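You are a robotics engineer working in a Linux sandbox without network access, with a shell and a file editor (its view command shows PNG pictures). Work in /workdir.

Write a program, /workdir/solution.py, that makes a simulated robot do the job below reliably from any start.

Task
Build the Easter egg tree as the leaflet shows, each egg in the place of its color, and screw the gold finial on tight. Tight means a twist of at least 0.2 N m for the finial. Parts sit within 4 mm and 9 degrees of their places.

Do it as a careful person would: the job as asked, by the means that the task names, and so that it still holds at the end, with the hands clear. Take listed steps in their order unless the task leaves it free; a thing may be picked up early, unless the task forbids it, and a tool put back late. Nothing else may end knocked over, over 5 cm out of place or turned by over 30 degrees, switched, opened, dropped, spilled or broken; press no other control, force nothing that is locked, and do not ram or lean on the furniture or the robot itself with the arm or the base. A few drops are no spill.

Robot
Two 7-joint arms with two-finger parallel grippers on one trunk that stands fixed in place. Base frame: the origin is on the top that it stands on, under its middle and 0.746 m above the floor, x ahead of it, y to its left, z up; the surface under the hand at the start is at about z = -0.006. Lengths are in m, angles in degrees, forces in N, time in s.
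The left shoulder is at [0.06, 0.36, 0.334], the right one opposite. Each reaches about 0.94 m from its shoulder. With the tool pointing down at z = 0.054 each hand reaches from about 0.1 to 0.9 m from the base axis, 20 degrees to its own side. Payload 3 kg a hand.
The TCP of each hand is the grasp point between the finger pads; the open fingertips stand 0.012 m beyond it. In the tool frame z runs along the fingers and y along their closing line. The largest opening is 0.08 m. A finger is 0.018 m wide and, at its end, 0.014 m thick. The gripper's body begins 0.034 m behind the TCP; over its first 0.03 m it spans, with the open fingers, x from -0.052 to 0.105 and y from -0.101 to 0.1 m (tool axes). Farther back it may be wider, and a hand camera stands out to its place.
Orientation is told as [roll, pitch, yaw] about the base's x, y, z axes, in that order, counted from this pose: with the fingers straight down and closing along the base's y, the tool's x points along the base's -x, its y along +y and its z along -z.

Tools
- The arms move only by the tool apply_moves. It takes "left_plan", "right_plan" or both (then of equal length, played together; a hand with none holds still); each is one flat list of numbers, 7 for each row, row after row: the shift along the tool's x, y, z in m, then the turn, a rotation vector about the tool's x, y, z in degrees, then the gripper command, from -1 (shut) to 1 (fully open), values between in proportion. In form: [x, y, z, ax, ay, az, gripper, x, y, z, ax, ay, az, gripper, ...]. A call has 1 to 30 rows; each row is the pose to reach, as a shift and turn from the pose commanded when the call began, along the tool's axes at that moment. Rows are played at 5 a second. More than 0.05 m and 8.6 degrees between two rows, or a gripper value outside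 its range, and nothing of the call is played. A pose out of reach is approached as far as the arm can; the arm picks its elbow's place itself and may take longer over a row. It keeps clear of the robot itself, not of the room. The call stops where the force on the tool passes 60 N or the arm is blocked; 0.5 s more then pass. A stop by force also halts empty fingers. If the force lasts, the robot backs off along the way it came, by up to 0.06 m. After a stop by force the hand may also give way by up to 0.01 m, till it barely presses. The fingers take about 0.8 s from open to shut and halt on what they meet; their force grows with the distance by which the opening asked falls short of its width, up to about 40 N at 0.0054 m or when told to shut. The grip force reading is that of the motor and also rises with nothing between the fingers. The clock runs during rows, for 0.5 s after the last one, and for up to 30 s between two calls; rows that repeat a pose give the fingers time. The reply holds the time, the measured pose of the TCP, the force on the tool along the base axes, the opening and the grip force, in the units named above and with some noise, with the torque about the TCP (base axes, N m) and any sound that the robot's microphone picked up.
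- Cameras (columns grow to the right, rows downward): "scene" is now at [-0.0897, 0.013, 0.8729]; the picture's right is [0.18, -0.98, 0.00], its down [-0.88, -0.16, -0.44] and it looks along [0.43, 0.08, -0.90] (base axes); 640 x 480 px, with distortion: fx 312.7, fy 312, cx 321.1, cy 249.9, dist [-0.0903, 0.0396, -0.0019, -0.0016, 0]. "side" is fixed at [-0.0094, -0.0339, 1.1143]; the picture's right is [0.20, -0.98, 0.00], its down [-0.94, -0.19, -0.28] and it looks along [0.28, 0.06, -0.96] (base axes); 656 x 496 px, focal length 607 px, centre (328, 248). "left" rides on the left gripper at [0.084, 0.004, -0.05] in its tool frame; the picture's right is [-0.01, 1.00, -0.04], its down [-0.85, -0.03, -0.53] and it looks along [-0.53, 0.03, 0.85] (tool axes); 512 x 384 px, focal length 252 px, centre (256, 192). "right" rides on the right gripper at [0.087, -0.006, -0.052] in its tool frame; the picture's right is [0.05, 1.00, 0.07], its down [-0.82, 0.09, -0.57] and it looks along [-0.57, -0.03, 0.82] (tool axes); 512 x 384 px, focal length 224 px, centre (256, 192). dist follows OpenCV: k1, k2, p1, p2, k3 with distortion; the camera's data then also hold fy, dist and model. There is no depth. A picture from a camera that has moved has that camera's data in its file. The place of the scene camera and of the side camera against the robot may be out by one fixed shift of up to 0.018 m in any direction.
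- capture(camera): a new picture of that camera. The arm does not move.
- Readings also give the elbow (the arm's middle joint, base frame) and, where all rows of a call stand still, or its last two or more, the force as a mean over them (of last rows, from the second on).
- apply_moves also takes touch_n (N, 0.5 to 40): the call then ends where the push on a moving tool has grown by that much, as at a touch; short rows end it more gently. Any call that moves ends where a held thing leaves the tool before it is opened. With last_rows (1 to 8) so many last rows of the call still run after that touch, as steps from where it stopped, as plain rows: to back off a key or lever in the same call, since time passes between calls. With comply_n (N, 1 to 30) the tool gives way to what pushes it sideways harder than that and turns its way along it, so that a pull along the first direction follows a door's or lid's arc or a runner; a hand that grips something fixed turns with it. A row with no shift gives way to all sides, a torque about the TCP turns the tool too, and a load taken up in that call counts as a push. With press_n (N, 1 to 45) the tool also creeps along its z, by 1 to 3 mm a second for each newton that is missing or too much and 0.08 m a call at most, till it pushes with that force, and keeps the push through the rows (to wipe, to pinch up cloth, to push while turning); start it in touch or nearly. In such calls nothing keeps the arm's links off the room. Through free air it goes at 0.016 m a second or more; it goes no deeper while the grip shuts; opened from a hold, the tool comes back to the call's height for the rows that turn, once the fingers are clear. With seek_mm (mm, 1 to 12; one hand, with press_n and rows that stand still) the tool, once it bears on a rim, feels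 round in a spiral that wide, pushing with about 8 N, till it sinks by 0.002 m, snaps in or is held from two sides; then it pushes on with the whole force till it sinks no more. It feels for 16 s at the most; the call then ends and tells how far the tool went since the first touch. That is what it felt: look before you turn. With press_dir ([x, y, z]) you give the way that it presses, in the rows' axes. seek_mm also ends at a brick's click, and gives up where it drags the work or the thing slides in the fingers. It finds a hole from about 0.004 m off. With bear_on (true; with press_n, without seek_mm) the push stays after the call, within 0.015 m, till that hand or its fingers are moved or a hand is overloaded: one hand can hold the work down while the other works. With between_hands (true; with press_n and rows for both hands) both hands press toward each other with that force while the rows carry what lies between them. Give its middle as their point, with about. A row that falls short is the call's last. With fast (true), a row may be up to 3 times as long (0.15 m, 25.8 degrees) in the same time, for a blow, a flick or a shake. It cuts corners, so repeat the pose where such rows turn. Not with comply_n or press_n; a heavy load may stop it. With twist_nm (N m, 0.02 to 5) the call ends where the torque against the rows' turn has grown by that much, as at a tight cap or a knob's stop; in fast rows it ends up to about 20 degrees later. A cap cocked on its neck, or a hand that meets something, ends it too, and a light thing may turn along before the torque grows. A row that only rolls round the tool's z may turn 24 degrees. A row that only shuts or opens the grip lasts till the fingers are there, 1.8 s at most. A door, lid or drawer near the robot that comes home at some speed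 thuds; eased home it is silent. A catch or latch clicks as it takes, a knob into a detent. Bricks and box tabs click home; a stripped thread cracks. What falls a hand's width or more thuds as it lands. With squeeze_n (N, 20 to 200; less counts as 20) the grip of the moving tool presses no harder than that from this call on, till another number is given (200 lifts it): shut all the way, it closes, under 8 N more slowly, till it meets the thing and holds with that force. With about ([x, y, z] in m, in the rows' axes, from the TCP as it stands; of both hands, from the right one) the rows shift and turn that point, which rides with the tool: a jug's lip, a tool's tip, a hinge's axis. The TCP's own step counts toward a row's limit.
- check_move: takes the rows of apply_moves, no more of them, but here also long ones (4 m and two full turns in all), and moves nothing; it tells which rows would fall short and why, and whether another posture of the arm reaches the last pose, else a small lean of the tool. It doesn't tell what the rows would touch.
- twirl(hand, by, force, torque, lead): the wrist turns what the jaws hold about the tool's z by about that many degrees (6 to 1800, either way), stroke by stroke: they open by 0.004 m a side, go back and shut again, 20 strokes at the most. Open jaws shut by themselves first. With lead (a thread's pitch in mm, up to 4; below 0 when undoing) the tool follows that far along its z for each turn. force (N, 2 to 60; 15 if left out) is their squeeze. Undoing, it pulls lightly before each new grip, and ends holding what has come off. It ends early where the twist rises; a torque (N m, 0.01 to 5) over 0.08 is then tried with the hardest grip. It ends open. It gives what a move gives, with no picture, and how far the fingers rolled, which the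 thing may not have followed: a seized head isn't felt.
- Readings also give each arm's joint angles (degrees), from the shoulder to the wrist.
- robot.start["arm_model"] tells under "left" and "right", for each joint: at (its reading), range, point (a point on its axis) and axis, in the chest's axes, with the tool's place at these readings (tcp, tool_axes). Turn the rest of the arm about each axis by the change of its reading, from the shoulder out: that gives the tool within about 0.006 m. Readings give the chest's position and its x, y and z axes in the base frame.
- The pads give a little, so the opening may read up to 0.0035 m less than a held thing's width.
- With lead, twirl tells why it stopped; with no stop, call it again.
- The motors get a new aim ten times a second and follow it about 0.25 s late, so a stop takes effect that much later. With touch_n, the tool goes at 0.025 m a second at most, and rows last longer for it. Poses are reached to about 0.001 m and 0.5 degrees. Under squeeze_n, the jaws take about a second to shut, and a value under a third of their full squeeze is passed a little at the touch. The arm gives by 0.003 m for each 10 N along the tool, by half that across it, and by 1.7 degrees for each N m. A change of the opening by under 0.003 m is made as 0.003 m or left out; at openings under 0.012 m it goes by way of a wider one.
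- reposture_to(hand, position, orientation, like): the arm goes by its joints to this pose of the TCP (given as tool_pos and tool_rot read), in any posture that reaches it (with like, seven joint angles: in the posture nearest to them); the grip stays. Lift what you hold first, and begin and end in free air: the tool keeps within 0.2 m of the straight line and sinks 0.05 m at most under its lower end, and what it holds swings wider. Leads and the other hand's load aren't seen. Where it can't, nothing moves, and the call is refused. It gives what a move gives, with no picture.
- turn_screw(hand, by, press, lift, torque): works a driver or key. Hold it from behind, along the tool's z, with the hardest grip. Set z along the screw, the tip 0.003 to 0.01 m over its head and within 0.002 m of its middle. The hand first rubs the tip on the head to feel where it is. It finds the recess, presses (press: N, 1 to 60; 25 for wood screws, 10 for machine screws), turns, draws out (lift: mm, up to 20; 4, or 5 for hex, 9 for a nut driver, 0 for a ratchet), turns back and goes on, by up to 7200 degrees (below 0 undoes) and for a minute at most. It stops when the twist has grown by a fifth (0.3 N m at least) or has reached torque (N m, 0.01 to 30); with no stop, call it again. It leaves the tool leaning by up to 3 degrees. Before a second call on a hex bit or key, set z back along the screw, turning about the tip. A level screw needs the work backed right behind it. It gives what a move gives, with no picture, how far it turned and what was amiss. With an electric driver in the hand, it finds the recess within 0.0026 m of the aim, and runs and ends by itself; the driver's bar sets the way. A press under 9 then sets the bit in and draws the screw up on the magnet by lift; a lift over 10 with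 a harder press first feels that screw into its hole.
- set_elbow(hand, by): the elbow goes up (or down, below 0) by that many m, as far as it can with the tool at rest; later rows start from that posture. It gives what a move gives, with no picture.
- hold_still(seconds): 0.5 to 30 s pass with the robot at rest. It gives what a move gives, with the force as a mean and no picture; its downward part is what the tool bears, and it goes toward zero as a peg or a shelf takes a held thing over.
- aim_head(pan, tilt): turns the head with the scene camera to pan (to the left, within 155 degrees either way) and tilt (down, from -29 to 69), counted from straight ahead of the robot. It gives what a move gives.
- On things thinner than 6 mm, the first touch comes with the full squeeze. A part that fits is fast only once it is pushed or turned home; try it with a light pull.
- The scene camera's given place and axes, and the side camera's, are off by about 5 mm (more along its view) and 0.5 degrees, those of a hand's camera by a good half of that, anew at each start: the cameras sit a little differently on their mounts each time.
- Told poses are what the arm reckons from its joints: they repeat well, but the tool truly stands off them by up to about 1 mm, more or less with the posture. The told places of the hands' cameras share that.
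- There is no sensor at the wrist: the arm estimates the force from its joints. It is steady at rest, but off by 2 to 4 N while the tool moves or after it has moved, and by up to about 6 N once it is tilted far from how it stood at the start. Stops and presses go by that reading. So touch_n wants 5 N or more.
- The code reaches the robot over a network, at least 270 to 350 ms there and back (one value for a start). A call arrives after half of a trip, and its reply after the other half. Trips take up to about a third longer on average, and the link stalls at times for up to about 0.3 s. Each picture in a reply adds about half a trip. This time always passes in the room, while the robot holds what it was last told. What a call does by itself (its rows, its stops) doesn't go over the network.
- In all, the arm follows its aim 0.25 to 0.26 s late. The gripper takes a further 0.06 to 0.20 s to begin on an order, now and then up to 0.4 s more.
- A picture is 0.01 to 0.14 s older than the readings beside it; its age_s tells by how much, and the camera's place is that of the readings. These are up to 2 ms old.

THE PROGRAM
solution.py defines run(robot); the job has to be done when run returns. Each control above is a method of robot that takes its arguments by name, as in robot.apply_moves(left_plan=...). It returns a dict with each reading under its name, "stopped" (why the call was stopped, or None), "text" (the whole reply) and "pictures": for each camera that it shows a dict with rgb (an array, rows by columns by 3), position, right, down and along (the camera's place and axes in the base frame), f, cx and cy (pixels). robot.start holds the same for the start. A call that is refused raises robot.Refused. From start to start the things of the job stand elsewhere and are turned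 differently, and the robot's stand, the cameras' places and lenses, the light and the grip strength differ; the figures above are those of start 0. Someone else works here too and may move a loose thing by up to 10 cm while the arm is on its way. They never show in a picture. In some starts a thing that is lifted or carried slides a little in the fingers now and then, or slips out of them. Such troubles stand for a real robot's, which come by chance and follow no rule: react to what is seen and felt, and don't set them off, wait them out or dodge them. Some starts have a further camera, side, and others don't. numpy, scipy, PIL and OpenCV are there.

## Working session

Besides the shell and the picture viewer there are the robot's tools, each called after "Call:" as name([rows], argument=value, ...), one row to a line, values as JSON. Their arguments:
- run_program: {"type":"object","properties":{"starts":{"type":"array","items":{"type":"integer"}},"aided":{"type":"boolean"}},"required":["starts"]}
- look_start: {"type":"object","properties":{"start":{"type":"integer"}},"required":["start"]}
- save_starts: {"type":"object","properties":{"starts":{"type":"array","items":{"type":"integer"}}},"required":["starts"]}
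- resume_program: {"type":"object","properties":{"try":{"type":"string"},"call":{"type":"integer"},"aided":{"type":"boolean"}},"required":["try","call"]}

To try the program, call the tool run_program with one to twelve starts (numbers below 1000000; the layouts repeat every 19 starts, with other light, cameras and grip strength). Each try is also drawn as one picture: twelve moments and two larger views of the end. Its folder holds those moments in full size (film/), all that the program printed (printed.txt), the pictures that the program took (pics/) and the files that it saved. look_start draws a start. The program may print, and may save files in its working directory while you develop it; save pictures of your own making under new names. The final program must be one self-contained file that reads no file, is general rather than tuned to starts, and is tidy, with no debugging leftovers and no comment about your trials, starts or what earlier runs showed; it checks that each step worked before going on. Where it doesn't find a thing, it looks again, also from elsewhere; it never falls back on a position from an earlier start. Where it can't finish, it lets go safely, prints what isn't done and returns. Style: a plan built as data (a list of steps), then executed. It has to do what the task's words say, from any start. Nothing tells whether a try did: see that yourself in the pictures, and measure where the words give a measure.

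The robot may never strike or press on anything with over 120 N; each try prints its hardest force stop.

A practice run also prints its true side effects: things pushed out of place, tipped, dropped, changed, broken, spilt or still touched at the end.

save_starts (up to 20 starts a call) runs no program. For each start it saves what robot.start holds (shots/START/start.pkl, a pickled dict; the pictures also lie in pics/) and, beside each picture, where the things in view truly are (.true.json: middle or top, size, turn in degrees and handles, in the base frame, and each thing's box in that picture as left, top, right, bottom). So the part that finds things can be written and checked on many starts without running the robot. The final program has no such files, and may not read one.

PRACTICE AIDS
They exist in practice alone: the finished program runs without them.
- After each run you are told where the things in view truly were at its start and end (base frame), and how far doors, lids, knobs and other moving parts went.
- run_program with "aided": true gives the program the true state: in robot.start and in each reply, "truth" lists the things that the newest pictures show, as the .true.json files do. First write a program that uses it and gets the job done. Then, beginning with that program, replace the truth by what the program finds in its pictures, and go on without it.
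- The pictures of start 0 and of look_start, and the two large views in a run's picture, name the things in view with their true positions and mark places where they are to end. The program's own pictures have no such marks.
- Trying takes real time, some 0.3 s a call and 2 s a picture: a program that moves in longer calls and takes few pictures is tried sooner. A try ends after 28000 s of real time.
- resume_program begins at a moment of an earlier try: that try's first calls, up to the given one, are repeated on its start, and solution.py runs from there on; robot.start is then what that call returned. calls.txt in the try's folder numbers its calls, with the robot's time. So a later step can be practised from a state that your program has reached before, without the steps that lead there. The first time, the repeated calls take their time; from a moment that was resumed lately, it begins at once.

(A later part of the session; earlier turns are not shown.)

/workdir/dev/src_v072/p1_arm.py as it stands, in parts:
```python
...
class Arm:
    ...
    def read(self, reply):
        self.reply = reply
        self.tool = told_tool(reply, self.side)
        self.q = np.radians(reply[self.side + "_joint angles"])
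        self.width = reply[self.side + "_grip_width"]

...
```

```bash
cd /workdir && sed -n 420,529p src/p7_hands.py; cat src/p8_job.py
```

```text
        options = [(rank / 3, resting(thing.shape, spot, np.eye(3))) for rank, spot in enumerate(spots)]
        options += [(cost + rank / 3, resting(thing.shape, spot, turn(EZ, yaw) @ R, rigid=True))
                    for cost, R in ((3, self.lay.R), (12, DOWN @ self.hold.R))
                    for rank, spot in enumerate(spots) for yaw in range(0, 360, 45)]

        def judge(goal):
            found = self.planner.has_room(thing, goal.pose) and self.planner.to_put(self.arm, thing, self.hold, self.width, goal)
            return found and (found[0], goal)

        best = cheapest(options, judge, near_enough=2.5)
        if not best:
            raise Trouble(f"there is no room to set the {thing.name} down")
        return best[1]

    def give_up(self):
        """Lowers what the hand still holds, just where it is, till it bears; and lets go."""
        if self.thing:
            arm, above = self.arm, self.arm.aim
            arm.feel(above.shifted((self.eyes.bench.floor(above.p) - above.p[2]) * EZ))
            self.let_go(Way(arm, [arm.aim], self.width + 14 * MM, self.width, [above]), "lost")


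class Screwing:
    """Turns a finial that the hand holds on its stud, stroke by stroke.

    The hand bears down as it turns, so that the mat holds the stand. The other hand stands by round a branch, and grips it
    only once the stack is clamped: a loose branch would be turned on the post by that.
    """

    LEAD = 1.25 * MM / 360
    FREE, TIGHT, HARDEST = 0.15, 0.3, 0.75  # N m; tight is more than is asked, since the readings are rough
    FEWEST, MOST = 2.5 * 360, 8 * 360  # degrees after which a well started thread comes tight
    PULL, PULLS = 16, 10  # degrees of a slow stroke, and how many of them draw the stack together
    GIVE = 8 * MM  # of the arm, under a push of about 20 N
    DRAG = 0.6  # degrees by which tightening turns each branch against the one below it

    def __init__(self, arm, centre):
        self.arm, self.centre, self.height, self.width = arm, centre, arm.tool.p[2], arm.width
        self.turned = 0.0

    def poise(self, lower=0.0):
        """Aims the hand upright at the finial, or so much lower."""
        arm = self.arm
        sunk = np.clip(self.turned * self.LEAD, 0, 7 * MM)
        poised = Pose(swing(arm.aim.z, -EZ) @ arm.aim.R, (*self.centre[:2], self.height - sunk - lower))
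        if length(poised.p - arm.aim.p) > 0.3 * MM or poised.angle_to(arm.aim) > 0.3:
            arm.play(densify([arm.aim, poised], 4 * MM)[1:])

    def grip_again(self, sense, room):
        """Shuts the fingers, after rolling them back if the wrist has less room than that."""
        arm = self.arm
        if length(arm.tool.p - arm.aim.p) > 1.2 * MM:
            arm.aim = arm.tool
            self.poise()
        if arm.roll_room(sense) < room:
            arm.roll(self.centre, -sense * arm.roll_room(-sense))
        arm.shut(200)
        if abs(arm.width - self.width) > 3 * MM:
            raise Trouble("the finial has left the stud")

    def stroke(self, degrees, **options):
        self.turned += self.arm.roll(self.centre, degrees, degrees * self.LEAD, **options)

    def release(self):
        """Opens the fingers and ends the push. Gives the twist that the fingers bore."""
        bearing = self.arm.twist()
        self.arm.open_to(self.width + 12 * MM)
        idle = self.arm.twist()
        self.poise()
        return bearing - idle

    def pull(self):
        """A short slow stroke, no harder than is good for the thread. Gives its twist, read at rest; the fingers end open."""
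        idle = self.arm.twist()
        for _ in range(4):
            if self.arm.twist() - idle < self.HARDEST:
                self.stroke(self.PULL / 4)
        return self.release()

    def tighten(self, slack):
        """Tells whether the finial has run down its thread and come tight. The other hand stands by at the opening slack."""
        helper, twists = self.arm.other, [0.0]
        while len(twists) < 45 and self.turned < self.MOST:
            free = twists[-1] <= self.FREE
            if free and not helper.grip:
                helper.open_to(slack)
            elif min(twists[-2:]) > self.FREE and helper.grip:
                helper.shut(30)
            if len(twists) > 1:
                self.grip_again(1, 120 if free else self.PULL)
                self.poise(self.GIVE)
            if free:
                self.stroke(self.arm.roll_room(1), twist_nm=self.TIGHT)
                self.poise(self.GIVE)  # a stop ends the push
            twists.append(self.pull())
            twist = np.median(twists[-3:])
            drawn = np.sum(np.array(twists[-self.PULLS - 2:]) > self.FREE)
            firm = twist > self.TIGHT or min(twists[-6:]) > 0.8 * self.TIGHT
            if drawn >= self.PULLS and firm or drawn >= self.PULLS / 2 and twist > 0.9 * self.HARDEST:
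                print(f"The finial takes {twist:.2f} N m after {self.turned / 360:.1f} turns.")
                return self.turned > self.FEWEST
        return False

    def undo(self):
        """Turns the finial off its thread again. The fingers end shut on it."""
        self.turned = min(self.turned, 6 * 360)
        while self.turned > -90:
            self.release()
            self.grip_again(-1, 120)
            self.stroke(-self.arm.roll_room(-1))

# ---------------------------------------------------------------- building the tree

@dataclass(eq=False)
class Step:
    """One entry of the plan: the action, the parts that would do, and their seat on the stand or on an earlier step's part."""
    text: str
    action: object
    parts: list = field(default_factory=list)
    seat: Pose = None
    on: "Step" = None
    vital: bool = False  # whether the later steps depend on it
    thing: Thing = None
    done: bool = False


class Builder:
    TRIES = 12
    SQUARE = 2 * MM  # how far the pegs of a straight branch may be from their places

    def __init__(self, robot):
        self.robot = robot
        self.arms = [Arm(robot, side) for side in SIDES]
        self.arms[0].other, self.arms[1].other = self.arms[::-1]
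        self.eyes = Eyes(robot, self.arms)
        self.bench = self.finder = self.planner = self.handler = None
        self.plan = []

    def prepare(self):
        """Surveys the bench, reads the leaflet and draws up the plan."""
        pictures = self.eyes.survey()
        self.bench, self.finder = self.eyes.bench, self.eyes.finder
        self.plan = make_plan(self.bench.kit, self.eyes.read_leaflet(pictures))
        self.bench.things = list(dict.fromkeys(thing for step in self.plan for thing in step.parts))
        self.finder.find_lost(pictures)
        self.eyes.search()
        self.planner = Planner(self.bench, self.arms)
        self.handler = Handler(self.eyes, self.planner)

    def carry_out(self):
        for k, step in enumerate(self.plan):
            if all(earlier.done for earlier in self.plan[:k] if earlier.vital):
                self.attempt(step)

    def attempt(self, step):
        """Carries out a step. After a trouble it looks anew at how things stand, and tries again."""
        for tried in range(self.TRIES):
            try:
                self.handler.get_clear()
                pictures = self.measure_tree() if tried else []
                missing = step.thing and step.thing.state == "lost" and step.action is not Builder.screw_on
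                if not (missing and self.sits(step, pictures)):
                    self.eyes.search()
                    step.action(self, step)
                step.done = True
            except Exception as trouble:
                print(f"To {step.text}: {trouble}.")
                self.handler.blame()
            if step.done:
                break
        return step.done

    def finish(self):
        """Lets go, brings the hands clear and tells what is not done."""
        chores = [self.handler.get_clear, self.handler.give_up] if self.handler else []
        for chore in chores + [arm.park for arm in self.arms]:
            try:
                chore()
            except Exception as trouble:
                print(f"To come clear: {trouble}.")
        undone = [step.text for step in self.plan if not step.done] if self.plan else ["build the tree"]
        print("Not done: " + "; ".join(undone) if undone else "The tree is built and its finial is tight.")

    # -- where things belong, and whether they are there

    def place(self, step):
        """Where a step's part belongs, as the tree stands now."""
        place = self.bench.stand.pose @ step.seat
        if step.on and step.on.thing.kind == "branch":
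            branch = step.on.thing
            pegs = branch.pose([branch.shape.peg, branch.shape.peg * (-1, 1, 1)])
            place.p = min(pegs, key=lambda peg: length(peg - place.p)) + step.parts[0].shape.foot * EZ
        return place

    def askew(self, step):
        """By how many degrees a step's branch is turned from its place."""
        return wrap(heading(step.thing.pose.x) - heading(self.place(step).x), 180)

    def straight(self, step):
        return abs(np.radians(self.askew(step))) * step.thing.shape.peg[0] < self.SQUARE

    def sight_post(self, pictures):
        """Corrects the tree's place by the stand, or by the top bead once the post is hidden."""
        stand = self.bench.stand
        beads = self.bench.built("bead")[::-1]
        for mark in [beads[0], stand] if len(beads) == len(Kit.PEG_RADII) else [stand, *beads]:
            found = self.finder.fit(mark, pictures, leeway((2, 2, 0.6), 0))
            if found.support > Finder.SURE:
                return self.bench.move_tree(found.pose.p - mark.pose.p)
        raise Trouble("the tree is not where it was")

    def sight_branch(self, branch, pictures, degrees=1.5):
        found = self.finder.fit(branch, pictures, leeway((1.2, 1.2, 0.8), (0.4, 0.4, degrees)))
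        if found.support > Finder.SURE:
            branch.pose = found.pose
        return found.support > Finder.SURE

    def measure_tree(self):
        """Looks at the tree from several sides, and measures where it stands and how it is turned. Gives the pictures.

        The round stand is taken to have turned with the branches only if it has slid, or if the finial clamps them to it.
        """
        stand, before, arm = self.bench.stand, self.bench.stand.pose, min(self.arms, key=lambda arm: arm.parked)
        pictures = self.eyes.round_tree(arm, 0.11, 0.27, 50, (90, 40, -20))
        for ring in range(7):
            found = max((self.finder.fit(stand, pictures, leeway((6, 6, 0.5), 0), stand.pose.shifted(shift))
                         for shift in circle(6 * ring + 1) * ring * 0.018), key=Fit.evidence)
            if found.support > Finder.SURE + 0.1:
                self.bench.move_tree(found.pose.p - stand.pose.p)
                break
        if branches := self.bench.built("branch"):
            lowest = branches[0]
            found = max((self.finder.fit(lowest, pictures, leeway(1, (0.3, 0.3, 3)), lowest.pose @ Pose(turn(EZ, yaw)))
                         for yaw in range(-48, 49, 8)), key=Fit.evidence)
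            yaw = wrap(heading(found.pose.x) - heading(lowest.pose.x))
            if found.support > Finder.SURE:
                self.bench.move_tree(yaw=yaw)
        if length(stand.pose.p - before.p) < 3 * MM and not self.bench.built("finial"):
            stand.pose.R = before.R
        for branch in branches:
            self.sight_branch(branch, pictures, 4)
        return pictures

    def sits(self, step, pictures):
        """Whether the pictures show a step's part in its place; None if they do not show enough of that place."""
        thing, place = step.thing, self.place(step)
        degrees, yaws = ((1.5, 1.5, 3), range(-30, 31, 5)) if thing.kind == "branch" else ((2, 2, 0), [0])
        found = max((self.finder.fit(thing, pictures, leeway((1.5, 1.5, 2), degrees), place @ Pose(turn(EZ, yaw)))
                     for yaw in yaws), key=Fit.evidence)
        if found.count < 25:
            return None
        if found.support < Finder.SURE or length(found.pose.p - place.p) > 3.5 * MM or angle_between(found.pose.z, place.z) > 8:
            return False
        yaw = wrap(heading(found.pose.x) - heading(place.x))
        thing.pose, thing.state = place @ Pose(turn(EZ, yaw)), "built"
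        return True

    def confirm(self, step, pictures=()):
        """Whether a step's part is in its place, by these pictures or else by more. If not, the part is lost."""
        if not (self.sits(step, pictures) or self.sits(step, self.measure_tree())):
            step.thing.state = "lost"
        return step.thing.state == "built"

    # -- the actions

    def clear_ground(self, _):
        """Moves away what the growing tree would cover or put out of reach, and stands the finial up while there is room."""
        stand = self.bench.stand.pose
        tree = np.vstack([placed(stand @ step.seat, step.parts[0].shape.balls) for step in self.plan if step.seat])
        shade = Obstacles(balls=[tree * (1, 1, 0, 1)])
        for thing in self.bench.things:
            if thing.kind != "branch" and thing.state == "loose":
                now, later = ((Planner(self.bench, self.arms, balls).to_take(thing) or (99,))[0] for balls in (NO_BALLS, tree))
                lying = thing.kind == "finial" and not thing.upright and now < Planner.HARD
                if lying or later > max(3, now + 1) or shade.gap(thing.pose.p[None] * (1, 1, 0))[0] < 0.04:
                    self.handler.set_aside(thing)

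    def mount(self, step, goal, sight, slack):
        self.handler.fetch(step.parts, goal)
        step.thing = self.handler.thing
        return self.handler.lower(goal, sight, slack, tries=7)

    def leave(self, step, way):
        self.handler.let_go(way, "lost")
        step.thing.pose, step.thing.state = self.place(step), "built"
        if not self.confirm(step, [self.eyes.capture(way.arm)]):
            raise Trouble(f"the {step.thing.name} is not seen in its place")

    def over_post(self, step, height):
        """A Goal on the post at this height, and a sight for it."""
        def sight(pictures):
            self.sight_post(pictures)
            return self.bench.stand.pose @ seat

        seat = Pose(step.seat.R, height * EZ)
        rise = self.bench.kit.stand.top + step.parts[0].shape.foot + 5 * MM - height
        return Goal(self.bench.stand.pose @ seat, rise, on_tree=True), sight

    def thread_branch(self, step):
        self.leave(step, self.mount(step, *self.over_post(step, step.seat.p[2]), slack=4 * MM))

    def straighten(self, step):
        """Turns a branch back that has swung on the post."""
        branch, yaw = step.on.thing, -self.askew(step.on)
        if not self.straight(step.on):
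            with self.branch_held([branch], self.arms, yaw) as way:
                way.arm.feel(way.arm.aim.turned_about(branch.pose.p, turn(EZ, yaw)), touch=8)
                branch.pose = branch.pose @ Pose(turn(EZ, yaw))
            if not self.confirm(step.on, self.measure_tree()):
                step.on.done = False
                self.attempt(step.on)
            if not self.straight(step.on):
                raise Trouble(f"the {branch.name} is still askew")

    def look_over(self, _):
        self.measure_tree()

    def thread_bead(self, step):
        """The bead is led down the post as far as the hand's palm allows, and slides the rest."""
        height = max(step.seat.p[2], self.bench.kit.stand.top - 28 * MM)
        self.leave(step, self.mount(step, *self.over_post(step, height), slack=5 * MM))

    def set_egg(self, step):
        def sight(pictures):
            if not self.sight_branch(step.on.thing, pictures):
                self.sight_post(pictures)
            return self.place(step)

        goal = Goal(self.place(step), Kit.PEG * self.bench.kit.mm + 4 * MM, on_tree=True)
        self.leave(step, self.mount(step, goal, sight, slack=3 * MM))

    def screw_on(self, step):
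        """A finial that does not come tight as it should is taken off again, to be started anew."""
        goal, sight = self.over_post(step, step.seat.p[2] + 6 * self.bench.kit.mm)
        way = self.mount(step, goal, sight, slack=3 * MM)
        screwing, staying_on = Screwing(way.arm, step.thing.pose.p), False
        try:
            with self.tree_held(way.arm.other) as holding:
                staying_on = True
                step.done = screwing.tighten(holding.opening)
                if not step.done:
                    screwing.undo()
                    staying_on = False
                    raise Trouble("the finial does not run down its thread")
        finally:
            if staying_on:
                step.thing.pose = self.place(step)
                self.handler.let_go(way, "built" if step.done else "lost")
        self.measure_tree()

    @contextmanager
    def tree_held(self, arm):
        """Holds the tree by the end of a low branch, so that it does not turn with the finial."""
        turner, load = arm.other, arm.other.load
        turner.staying, turner.load = True, np.vstack([ball_ring(0.085, z, 0.032, 18) for z in (-0.062, -0.12)])
        try:
            with self.branch_held(self.bench.built("branch")[:2], [arm]) as way:
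                yield way
        finally:
            turner.staying, turner.load = False, load

    @contextmanager
    def branch_held(self, branches, arms, yaw=0.0):
        """Grips whichever of these branches on the tree is easiest to get at, with room to turn it by yaw. Gives the Way."""
        ways = [(*found, branch) for branch in branches if (found := self.planner.to_take(branch, arms=arms, yaw=yaw))]
        if not ways:
            raise Trouble("no free hand can reach the branch to hold it")
        _, way, branch = min(ways, key=lambda entry: entry[0])
        arm, before, self.handler.way = way.arm, branch.pose, way
        arm.open_to(way.opening)
        arm.travel(way.posture)
        self.sight_branch(branch, [self.eyes.capture(arm)], 2)
        start, near, grip = (branch.pose @ before.inv @ pose for pose in way.path)
        try:
            if arm.feel(near, touch=8) or arm.feel(grip, touch=8):
                raise Trouble(f"the hand met something on its way to the {branch.name}")
            arm.trim(grip)
            arm.shut(30)
            if abs(arm.width - way.width) > 5 * MM:
                raise Trouble(f"the fingers did not close on the {branch.name}")
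            yield way
            start, near = (arm.aim @ grip.inv @ pose for pose in (start, near))
        finally:
            arm.open_to(way.opening)
            arm.move(near, start, step=0.014)

    def inspect(self, _):
        """A last look at every part; an egg that is not in its place is set again."""
        pictures = self.measure_tree()
        for step in self.plan:
            if step.action is Builder.straighten:
                step.done = abs(self.askew(step.on)) < 9
            elif step.done and step.thing and self.sits(step, pictures) is False and not self.confirm(step):
                step.done = False
                if step.action is Builder.set_egg:
                    self.attempt(step)


def make_plan(kit, layout):
    """The steps in the leaflet's order. The layout gives each branch's heading on the sheet and its eggs' colours."""
    def seat(height, yaw=0.0, out=0.0):
        return Pose(turn(EZ, yaw), (height * EZ + out * level(yaw)) * kit.mm)

    beads = [Thing("bead", kit.bead, WOOD) for _ in layout]
    eggs = [Thing(colour_name(colour) + " egg", kit.egg, colour) for _, colours in layout for colour in colours]
    frame, squaring, trimming = [], [Step("look how the branches stand", Builder.look_over)], []
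    for tier, (size, shape, (drawn, colours)) in enumerate(zip(("longest", "long", "short", "shortest"), kit.branches, layout)):
        yaw, top = drawn - 90 + tier * Screwing.DRAG, Kit.COLLAR + tier * Kit.PITCH + Kit.BAR
        branch = Step(f"thread on the {size} branch", Builder.thread_branch, [Thing(size + " branch", shape, WHITE)],
                      seat(top - Kit.BAR / 2, yaw), vital=True)
        bead = Step(f"thread a bead on the {size} branch", Builder.thread_bead, beads,
                    seat(top + kit.bead.foot / kit.mm), vital=True)
        frame += [branch, Step(f"straighten the {size} branch", Builder.straighten, on=branch), bead]
        squaring.append(Step(f"keep the {size} branch straight", Builder.straighten, on=branch))
        for end, colour in zip((0, 180), colours):
            trimming.append(Step(f"set the {colour_name(colour)} egg on the {size} branch", Builder.set_egg,
                                 [egg for egg in eggs if hue_gap(egg.colour, colour) < 20],
                                 seat(top + kit.egg.foot / kit.mm, yaw + end, Kit.PEG_RADII[tier]), on=branch))
    finial = Step("screw the finial on tight", Builder.screw_on, [Thing("finial", kit.finial, GOLD)],
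                  seat(Kit.COLLAR + len(layout) * Kit.PITCH + kit.finial.foot / kit.mm), vital=True)
    return [Step("clear the ground round the stand", Builder.clear_ground), *frame, *squaring, finial, *trimming,
            Step("look the tree over", Builder.inspect)]


def run(robot):
    builder = Builder(robot)
    try:
        builder.prepare()
        builder.carry_out()
    except Exception as trouble:
        print(f"Cannot go on: {trouble}.")
    builder.finish()
```

```bash
cd /workdir && cat dev/meas.py dev/g2.py dev/chk.py
```

```text
from dev.st import *
import json
def pics(run,lo,hi):
    out=[]
    for f in sorted(glob.glob('/workdir/runs/%s/pics/*.json'%run)):
        n,cam=os.path.basename(f)[:-5].split('_')
        if cam in SIDES and lo<=int(n)<hi:
            d=json.load(open(f)); d['rgb']=cv2.imread(f[:-5]+'.png')[...,::-1]; out.append(Picture(d,told_camera(d),cam))
    return out
END={ # true end places of the outer eggs (pink, blue | green, yellow) and the inner ones (blue, pink | yellow, green), and of the post
 '051_start9':[(373,161),(392,-81),(481,47),(283,33),(377,113),(386,-33),(436,43),(328,37),(382,40)],
 '051_start10':[(435,130),(397,-101),(511,0),(322,27),(426,84),(407,-56),(467,6),(365,21),(416,14)],
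 '051_start11':[(352,187),(357,-47),(450,73),(258,68),(353,141),(355,-1),(406,70),(302,71),(354,70)],
 '051_start12':[(368,140),(358,-95),(459,18),(266,26),(366,93),(361,-49),(416,20),(311,23),(363,22)],
 '051_start13':[(375,171),(399,-71),(486,60),(287,41),(381,123),(393,-23),(441,52),(333,48),(387,50)],
 '052_start14':[(386,108),(414,-132),(500,0),(302,-22),(393,61),(409,-83),(454,-5),(347,-17),(401,-11)],
 '052_start15':[(357,184),(383,-50),(466,78),(274,56),(361,138),(379,-3),(422,75),(318,62),(370,68)],
 '052_start16':[(398,102),(366,-144),(483,-36),(281,-8),(393,52),(372,-96),(436,-30),(327,-15),(382,-22)],
 '052_start17':[(412,96),(384,-147),(498,-35),(299,-14),(406,49),(392,-98),(452,-34),(344,-16),(398,-25)],
 '052_start18':[(336,158),(358,-78),(445,50),(250,29),(342,112),(352,-31),(400,45),(294,35),(347,40)]}
END={
 '072_start209':[(396,207),(406,-45),(505,84),(298,78),(399,157),(403,5),(458,81),(346,80),(401,81)],
 '072_start211':[(374,169),(378,-69),(474,53),(278,48),(374,122),(378,-22),(430,50),(323,50),(376,50)],
 '072_start213':[(389,219),(419,-28),(507,110),(303,84),(396,172),(415,22),(460,101),(349,90),(405,96.5)],
 '072_start214':[(370,189),(386,-45),(474,78),(282,66),(375,143),(381,2),(430,72),(326,72),(378,72)],
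 '072_start215':[(371,186),(377,-51),(472,66),(277,69),(377,139),(372,-4),(427,64),(322,71),(374,67)],
 '072_start216':[(376,106),(361,-133),(468,-22),(270,-6),(376,59),(362,-86),(423,-21),(317,-6),(369,-14)]}
if __name__=='__main__':
  for run in list(END)[int(sys.argv[1]):int(sys.argv[2])]:
    d=json.load(open('/workdir/runs/%s/pics/001_scene.json'%run)); d['rgb']=cv2.imread('/workdir/runs/%s/pics/001_scene.png'%run)[...,::-1]
    kit=Kit(0.96); mat,_=locate_mat(Picture(d,told_camera(d),'scene'),np.array(Kit.MAT[:2])*kit.mm)
    bench=Bench(kit,mat); P=pics(run,2,200)[:25]
    c,_,bench.sheet=calibrate(P,bench.sheet,bench.SHEET)
    for p in P: p.pose=p.pose.nudged(c[p.name])
    Finder(bench,NO_BALLS).measure_mat(P); yaw=heading(bench.mat.x); E=np.array(END[run],float)
    want=[E[8]+s*r*bench.kit.scale*level(yaw+a)[:2] for r,a in zip(Kit.PEG_RADII,(90,0,90,0)) for s in (1,-1)]
    off=[round(wrap(heading(E[2*k]-E[2*k+1])-yaw,90),1) for k in range(4)]
    print(run,'mat yaw %.1f'%yaw,'post moved %.1f mm'%length(E[8]-1000*bench.stand.pose.p[:2]),'branch deg',off,'worst egg %.1f mm'%length(E[:8]-want).max(),flush=True)
from dev.grain import *
def polar(bench,at):
    mm=bench.kit.mm; r=np.arange(24,69,0.7); c=circle(720)
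    return at+(r[:,None,None]*c+np.interp(r,(16.8,70.9),(34,23.4))[:,None,None]*EZ)*mm
def grain(bench,P,at):
    pts=polar(bench,at); tot=np.zeros(pts.shape[:2]); W=tot.copy()
    for p in P:
        uv=p.project(pts); rgb=p.sample(uv); d=length(pts-p.pose.p); steep=(p.pose.p[2]-pts[...,2])/d
        ok=p.sees(uv)&(rgb[...,2]<0.55*rgb[...,0])&(rgb[...,1]<0.72*rgb[...,0])&(steep>0.45)&(d<0.4)&(rgb[...,0]>25)
        ok=cv2.erode(cv2.medianBlur(ok.astype(np.uint8),5),np.ones((7,11),np.uint8)).astype(np.float32)
        if ok.sum()<500: continue
        g=np.log(rgb[...,0]+rgb[...,1]+5); blur=lambda x,s:cv2.GaussianBlur(x,(0,0),s*1.6,sigmaY=s)
        h=np.clip(g-blur(g*ok,3)/(blur(ok,3)+1e-6),-0.06,0.06); w=ok*(steep*0.25/d)**2
        tot+=h*w; W+=w
    return tot/(W+0.5)
out=[]
for run in sys.argv[2:]:
    bench,F,P=setup(run); at=bench.stand.pose.p
    last=P[-3:]; end=max((F.fit(bench.stand,last,leeway((4,4,0.3),0),bench.stand.pose.shifted(s)) for s in (0*EX,*0.008*circle(6))),key=Fit.evidence).pose.p
    a,b=grain(bench,P[:45],at),grain(bench,P[-52:],end)
    c=np.array([(np.roll(a,k,1)*b).sum() for k in range(-180,181)])/np.sqrt((a*a).sum()*(b*b).sum()); k=np.argmax(c)
    print(run,'stand turned %.1f'%((k-180)/2),'corr %.2f'%c[k],'next %.2f'%c[np.abs(np.arange(361)-k)>10].max(),'moved',(end-at)*1000,flush=True)
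    out+= [a,b]
cv2.imwrite(sys.argv[1],np.clip(128+np.vstack(out)*3000,0,255).astype(np.uint8))
"""montage: leaflet close-up and last tree picture of each run"""
import sys,glob,json,numpy as np,cv2
cols=[]
for run in sys.argv[1:]:
    P=sorted(glob.glob('runs/%s/pics/*_[lr]*.png'%run),key=lambda p:int(p.split('/')[-1].split('_')[0]))
    hand=[p for p in P if not p.split('/')[-1].startswith('000')]
    def upright(p):
        im=cv2.imread(p); d=json.load(open(p[:-4]+'.json'))
        return cv2.rotate(im,cv2.ROTATE_180) if d['down'][2]>0 else im
    a=[upright(p) for p in (hand[8],hand[-1])]
    a=np.vstack([cv2.resize(x,(400,300),interpolation=cv2.INTER_AREA) for x in a]); cv2.putText(a,run,(4,16),0,0.55,(0,0,255),2); cols.append(a)
cv2.imwrite('/tmp/a.png',np.hstack(cols))
```

```bash
cd /workdir && timeout 550 python -m dev.g2 /tmp/g.png 072_start209 072_start211 072_start213 072_start214 072_start215 072_start216
```

```text
072_start209 stand turned -1.0 corr 0.18 next 0.06 moved [1.962 0.586 0.021]
072_start211 stand turned 0.0 corr 0.39 next 0.12 moved [1.324 2.13  0.132]
072_start213 stand turned 1.0 corr 0.23 next 0.10 moved [1.926 1.757 0.439]
072_start214 stand turned -2.5 corr 0.21 next 0.10 moved [ 6.161 -0.902  0.452]
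072_start215 stand turned -14.0 corr 0.32 next 0.19 moved [3.042 0.348 0.33 ]
072_start216 stand turned -2.5 corr 0.19 next 0.10 moved [-0.04   0.362 -0.119]
```

Call:
run_program(starts=[218,220,222,224])

```text
start 218: the program ran to its end; ended at 1573 s after 942 calls; force stops 0; side effects: none; picture: runs/073_start218/film.png
truly, at the start (base frame, m): longest branch middle [0.331, 0.272, 0.027], turned 94.0 degrees; spacer bead middle [0.476, -0.118, 0.019], turned 20.0 degrees; pink peg egg middle [0.372, -0.111, 0.027], turned 87.0 degrees; blue peg egg middle [0.372, -0.2, 0.027], turned -94.0 degrees; long branch middle [0.461, 0.27, 0.027], turned 81.0 degrees; spacer bead middle [0.271, 0.12, 0.019], turned 118.0 degrees; yellow peg egg middle [0.25, -0.179, 0.027], turned -104.0 degrees; green peg egg middle [0.467, -0.374, 0.019], turned -19.0 degrees; short branch middle [0.263, 0.271, 0.027], turned 77.0 degrees; spacer bead middle [0.171, 0.113, 0.011], turned 119.0 degrees; blue peg egg middle [0.349, -0.374, 0.019], turned -94.0 degrees; pink peg egg middle [0.576, -0.279, 0.013], turned 66.0 degrees; shortest branch middle [0.383, 0.277, 0.027], turned -77.0 degrees; spacer bead middle [0.258, -0.135, 0.019], turned -130.0 degrees; green peg egg middle [0.417, -0.325, 0.027], turned 49.0 degrees; yellow peg egg middle [0.559, -0.194, 0.013], turned -103.0 degrees
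truly, at the end (base frame, m): longest branch middle [0.385, 0.039, 0.061], turned 92.0 degrees; spacer bead middle [0.385, 0.038, 0.184], turned -161.0 degrees; pink peg egg middle [0.381, 0.16, 0.082], turned -66.0 degrees; blue peg egg middle [0.389, -0.082, 0.082], turned -111.0 degrees; long branch middle [0.385, 0.039, 0.098], turned -179.0 degrees; spacer bead middle [0.385, 0.039, 0.075], turned 123.0 degrees; yellow peg egg middle [0.286, 0.038, 0.119], turned 76.0 degrees; green peg egg middle [0.331, 0.039, 0.192], turned -4.0 degrees; short branch middle [0.385, 0.038, 0.134], turned 90.0 degrees; spacer bead middle [0.385, 0.038, 0.148], turned -24.0 degrees; blue peg egg middle [0.385, 0.111, 0.155], turned -155.0 degrees; pink peg egg middle [0.385, -0.035, 0.155], turned -57.0 degrees; shortest branch middle [0.385, 0.038, 0.17], turned 0.0 degrees; spacer bead middle [0.384, 0.038, 0.111], turned 35.0 degrees; green peg egg middle [0.484, 0.039, 0.119], turned -102.0 degrees; yellow peg egg middle [0.438, 0.039, 0.192], turned 107.0 degrees
To thread a bead on the longest branch: the bead is not where it was.
To thread a bead on the shortest branch: the bead cannot be taken as it seems to lie.
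The finial takes 0.40 N m after 6.2 turns.
The yellow egg is hard to make out in the hand.
The tree is built and its finial is tight.

start 220: the program ran to its end; ended at 1540 s after 898 calls; force stops 0; side effects: none; picture: runs/073_start220/film.png
truly, at the start (base frame, m): longest branch middle [0.311, 0.296, 0.019], turned 92.0 degrees; spacer bead middle [0.388, -0.275, 0.012], turned -147.0 degrees; pink peg egg middle [0.187, 0.123, 0.019], turned -145.0 degrees; blue peg egg middle [0.171, 0.225, 0.019], turned -123.0 degrees; long branch middle [0.439, 0.297, 0.019], turned 99.0 degrees; spacer bead middle [0.094, -0.026, 0.004], turned -109.0 degrees; yellow peg egg middle [0.456, 0.037, 0.019], turned -51.0 degrees; green peg egg middle [0.521, -0.259, 0.006], turned 120.0 degrees; short branch middle [0.254, 0.313, 0.019], turned 86.0 degrees; spacer bead middle [0.263, 0.164, 0.012], turned -130.0 degrees; blue peg egg middle [0.374, -0.349, 0.012], turned 179.0 degrees; pink peg egg middle [0.359, -0.08, 0.019], turned -73.0 degrees; shortest branch middle [0.373, 0.292, 0.019], turned 105.0 degrees; spacer bead middle [0.309, -0.144, 0.012], turned 71.0 degrees; green peg egg middle [0.369, -0.195, 0.019], turned 74.0 degrees; yellow peg egg middle [0.289, -0.343, 0.012], turned -22.0 degrees
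truly, at the end (base frame, m): longest branch middle [0.35, 0.064, 0.053], turned 92.0 degrees; spacer bead middle [0.351, 0.064, 0.136], turned 91.0 degrees; pink peg egg middle [0.354, -0.007, 0.143], turned 94.0 degrees; blue peg egg middle [0.349, 0.134, 0.143], turned 28.0 degrees; long branch middle [0.35, 0.063, 0.088], turned 2.0 degrees; spacer bead middle [0.351, 0.064, 0.171], turned 130.0 degrees; yellow peg egg middle [0.403, 0.065, 0.178], turned 10.0 degrees; green peg egg middle [0.299, 0.062, 0.178], turned 57.0 degrees; short branch middle [0.351, 0.064, 0.123], turned 92.0 degrees; spacer bead middle [0.35, 0.064, 0.101], turned -100.0 degrees; blue peg egg middle [0.355, -0.053, 0.073], turned -91.0 degrees; pink peg egg middle [0.347, 0.181, 0.073], turned -118.0 degrees; shortest branch middle [0.351, 0.064, 0.158], turned 2.0 degrees; spacer bead middle [0.35, 0.064, 0.066], turned -49.0 degrees; green peg egg middle [0.446, 0.066, 0.108], turned -136.0 degrees; yellow peg egg middle [0.254, 0.06, 0.108], turned 98.0 degrees
To clear the ground round the stand: the yellow egg is not where it was.
The finial takes 0.49 N m after 4.9 turns.
The tree is built and its finial is tight.

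start 222: the program ran to its end; ended at 1312 s after 823 calls; force stops 0; side effects: none; picture: runs/073_start222/film.png
truly, at the start (base frame, m): longest branch middle [0.347, 0.275, 0.027], turned 93.0 degrees; spacer bead middle [0.365, -0.072, 0.019], turned 14.0 degrees; pink peg egg middle [0.55, -0.352, 0.019], turned 111.0 degrees; blue peg egg middle [0.515, -0.015, 0.027], turned 139.0 degrees; long branch middle [0.462, 0.291, 0.027], turned 103.0 degrees; spacer bead middle [0.194, -0.093, 0.011], turned 27.0 degrees; yellow peg egg middle [0.36, -0.236, 0.027], turned 64.0 degrees; green peg egg middle [0.23, -0.155, 0.027], turned 152.0 degrees; short branch middle [0.279, 0.284, 0.027], turned 99.0 degrees; spacer bead middle [0.168, 0.162, 0.011], turned -103.0 degrees; blue peg egg middle [0.51, -0.293, 0.027], turned 104.0 degrees; pink peg egg middle [0.498, -0.362, 0.019], turned 100.0 degrees; shortest branch middle [0.404, 0.29, 0.027], turned 89.0 degrees; spacer bead middle [0.194, 0.227, 0.019], turned 3.0 degrees; green peg egg middle [0.383, -0.32, 0.027], turned 90.0 degrees; yellow peg egg middle [0.521, -0.143, 0.027], turned -5.0 degrees
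truly, at the end (base frame, m): longest branch middle [0.391, 0.049, 0.061], turned 95.0 degrees; spacer bead middle [0.391, 0.049, 0.111], turned -119.0 degrees; pink peg egg middle [0.381, 0.17, 0.082], turned -69.0 degrees; blue peg egg middle [0.389, 0.122, 0.155], turned 20.0 degrees; long branch middle [0.391, 0.05, 0.098], turned -175.0 degrees; spacer bead middle [0.391, 0.049, 0.184], turned -138.0 degrees; yellow peg egg middle [0.292, 0.042, 0.119], turned -86.0 degrees; green peg egg middle [0.337, 0.051, 0.192], turned -73.0 degrees; short branch middle [0.39, 0.049, 0.134], turned -89.0 degrees; spacer bead middle [0.39, 0.049, 0.147], turned 28.0 degrees; blue peg egg middle [0.402, -0.071, 0.082], turned -16.0 degrees; pink peg egg middle [0.393, -0.024, 0.155], turned -5.0 degrees; shortest branch middle [0.391, 0.049, 0.17], turned -1.0 degrees; spacer bead middle [0.391, 0.049, 0.075], turned 137.0 degrees; green peg egg middle [0.49, 0.058, 0.119], turned 120.0 degrees; yellow peg egg middle [0.445, 0.049, 0.192], turned -155.0 degrees
The finial takes 0.67 N m after 5.7 turns.
The blue egg is hard to make out in the hand.
The tree is built and its finial is tight.

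start 224: the program ran to its end; ended at 1406 s after 849 calls; force stops 0; side effects: none; picture: runs/073_start224/film.png
truly, at the start (base frame, m): longest branch middle [0.31, 0.294, 0.022], turned 93.0 degrees; spacer bead middle [0.173, 0.279, 0.015], turned -173.0 degrees; pink peg egg middle [0.547, -0.218, 0.008], turned 101.0 degrees; blue peg egg middle [0.331, -0.048, 0.022], turned 136.0 degrees; long branch middle [0.445, 0.299, 0.022], turned 97.0 degrees; spacer bead middle [0.12, -0.15, 0.007], turned 175.0 degrees; yellow peg egg middle [0.302, -0.101, 0.022], turned -13.0 degrees; green peg egg middle [0.561, -0.281, 0.008], turned -74.0 degrees; short branch middle [0.26, 0.288, 0.022], turned 95.0 degrees; spacer bead middle [0.491, -0.1, 0.015], turned -109.0 degrees; blue peg egg middle [0.427, -0.337, 0.015], turned -165.0 degrees; pink peg egg middle [0.379, -0.203, 0.022], turned -19.0 degrees; shortest branch middle [0.368, 0.299, 0.022], turned 83.0 degrees; spacer bead middle [0.15, -0.085, 0.007], turned -29.0 degrees; green peg egg middle [0.279, 0.009, 0.022], turned -103.0 degrees; yellow peg egg middle [0.351, -0.351, 0.015], turned -67.0 degrees
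truly, at the end (base frame, m): longest branch middle [0.371, 0.067, 0.056], turned 94.0 degrees; spacer bead middle [0.372, 0.067, 0.175], turned -87.0 degrees; pink peg egg middle [0.377, -0.004, 0.147], turned -92.0 degrees; blue peg egg middle [0.38, -0.051, 0.076], turned 15.0 degrees; long branch middle [0.371, 0.067, 0.091], turned 4.0 degrees; spacer bead middle [0.371, 0.066, 0.139], turned -153.0 degrees; yellow peg egg middle [0.424, 0.07, 0.182], turned 167.0 degrees; green peg egg middle [0.32, 0.064, 0.182], turned -120.0 degrees; short branch middle [0.372, 0.066, 0.126], turned 94.0 degrees; spacer bead middle [0.372, 0.067, 0.069], turned -156.0 degrees; blue peg egg middle [0.366, 0.138, 0.147], turned -119.0 degrees; pink peg egg middle [0.363, 0.185, 0.076], turned -78.0 degrees; shortest branch middle [0.372, 0.067, 0.162], turned -177.0 degrees; spacer bead middle [0.371, 0.066, 0.104], turned -167.0 degrees; green peg egg middle [0.468, 0.074, 0.112], turned 107.0 degrees; yellow peg egg middle [0.275, 0.059, 0.112], turned 9.0 degrees
The finial takes 0.71 N m after 5.9 turns.
The tree is built and its finial is tight.
```

```bash
cd /workdir && python - <<'E'
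import re
s=open('dev/meas.py').read()
s=s.replace("(317,-6),(369,-14)]}","""(317,-6),(369,-14)],
 '073_start218':[(381,160),(389,-82),(484,39),(286,38),(385,111),(385,-35),(438,39),(331,39),(385,38.5)],
 '073_start220':[(347,181),(355,-53),(446,66),(254,60),(349,134),(354,-7),(403,65),(299,62),(350.5,64)],
 '073_start222':[(381,170),(402,-71),(490,58),(292,42),(389,122),(393,-24),(445,49),(337,51),(391,49.3)],
 '073_start224':[(363,185),(380,-51),(468,74),(275,59),(366,138),(377,-4),(424,70),(320,64),(371.5,66.7)]}""")
open('dev/meas.py','w').write(s)
E
timeout 250 python -m dev.meas 6 10; timeout 300 python -m dev.g2 /tmp/g.png 072_start215 073_start218 073_start220 073_start222 073_start224; python -m dev.chk 073_start218 073_start220 073_start222 073_start224
```

```text
073_start218 mat yaw 4.5 post moved 2.9 mm branch deg [-2.6, -4.2, -4.5, -4.5] worst egg 7.3 mm
073_start220 mat yaw 1.8 post moved 5.4 mm branch deg [0.2, -0.0, 0.2, -0.1] worst egg 1.3 mm
073_start222 mat yaw 6.1 post moved 3.6 mm branch deg [-1.1, -1.5, -4.5, -7.2] worst egg 7.5 mm
073_start224 mat yaw 5.2 post moved 1.8 mm branch deg [-1.1, -0.8, -0.8, -1.9] worst egg 2.4 mm
072_start215 stand turned -14.0 corr 0.32 next 0.19 moved [3.042 0.348 0.33 ]
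073_start218 stand turned -3.5 corr 0.24 next 0.12 moved [ 2.766 -0.882  0.198]
073_start220 stand turned -0.5 corr 0.17 next 0.08 moved [ 0.47  -6.286 -0.139]
073_start222 stand turned -1.0 corr 0.27 next 0.08 moved [ 3.353  0.874 -0.145]
073_start224 stand turned -0.5 corr 0.21 next 0.05 moved [ 1.311 -1.168  0.109]
```

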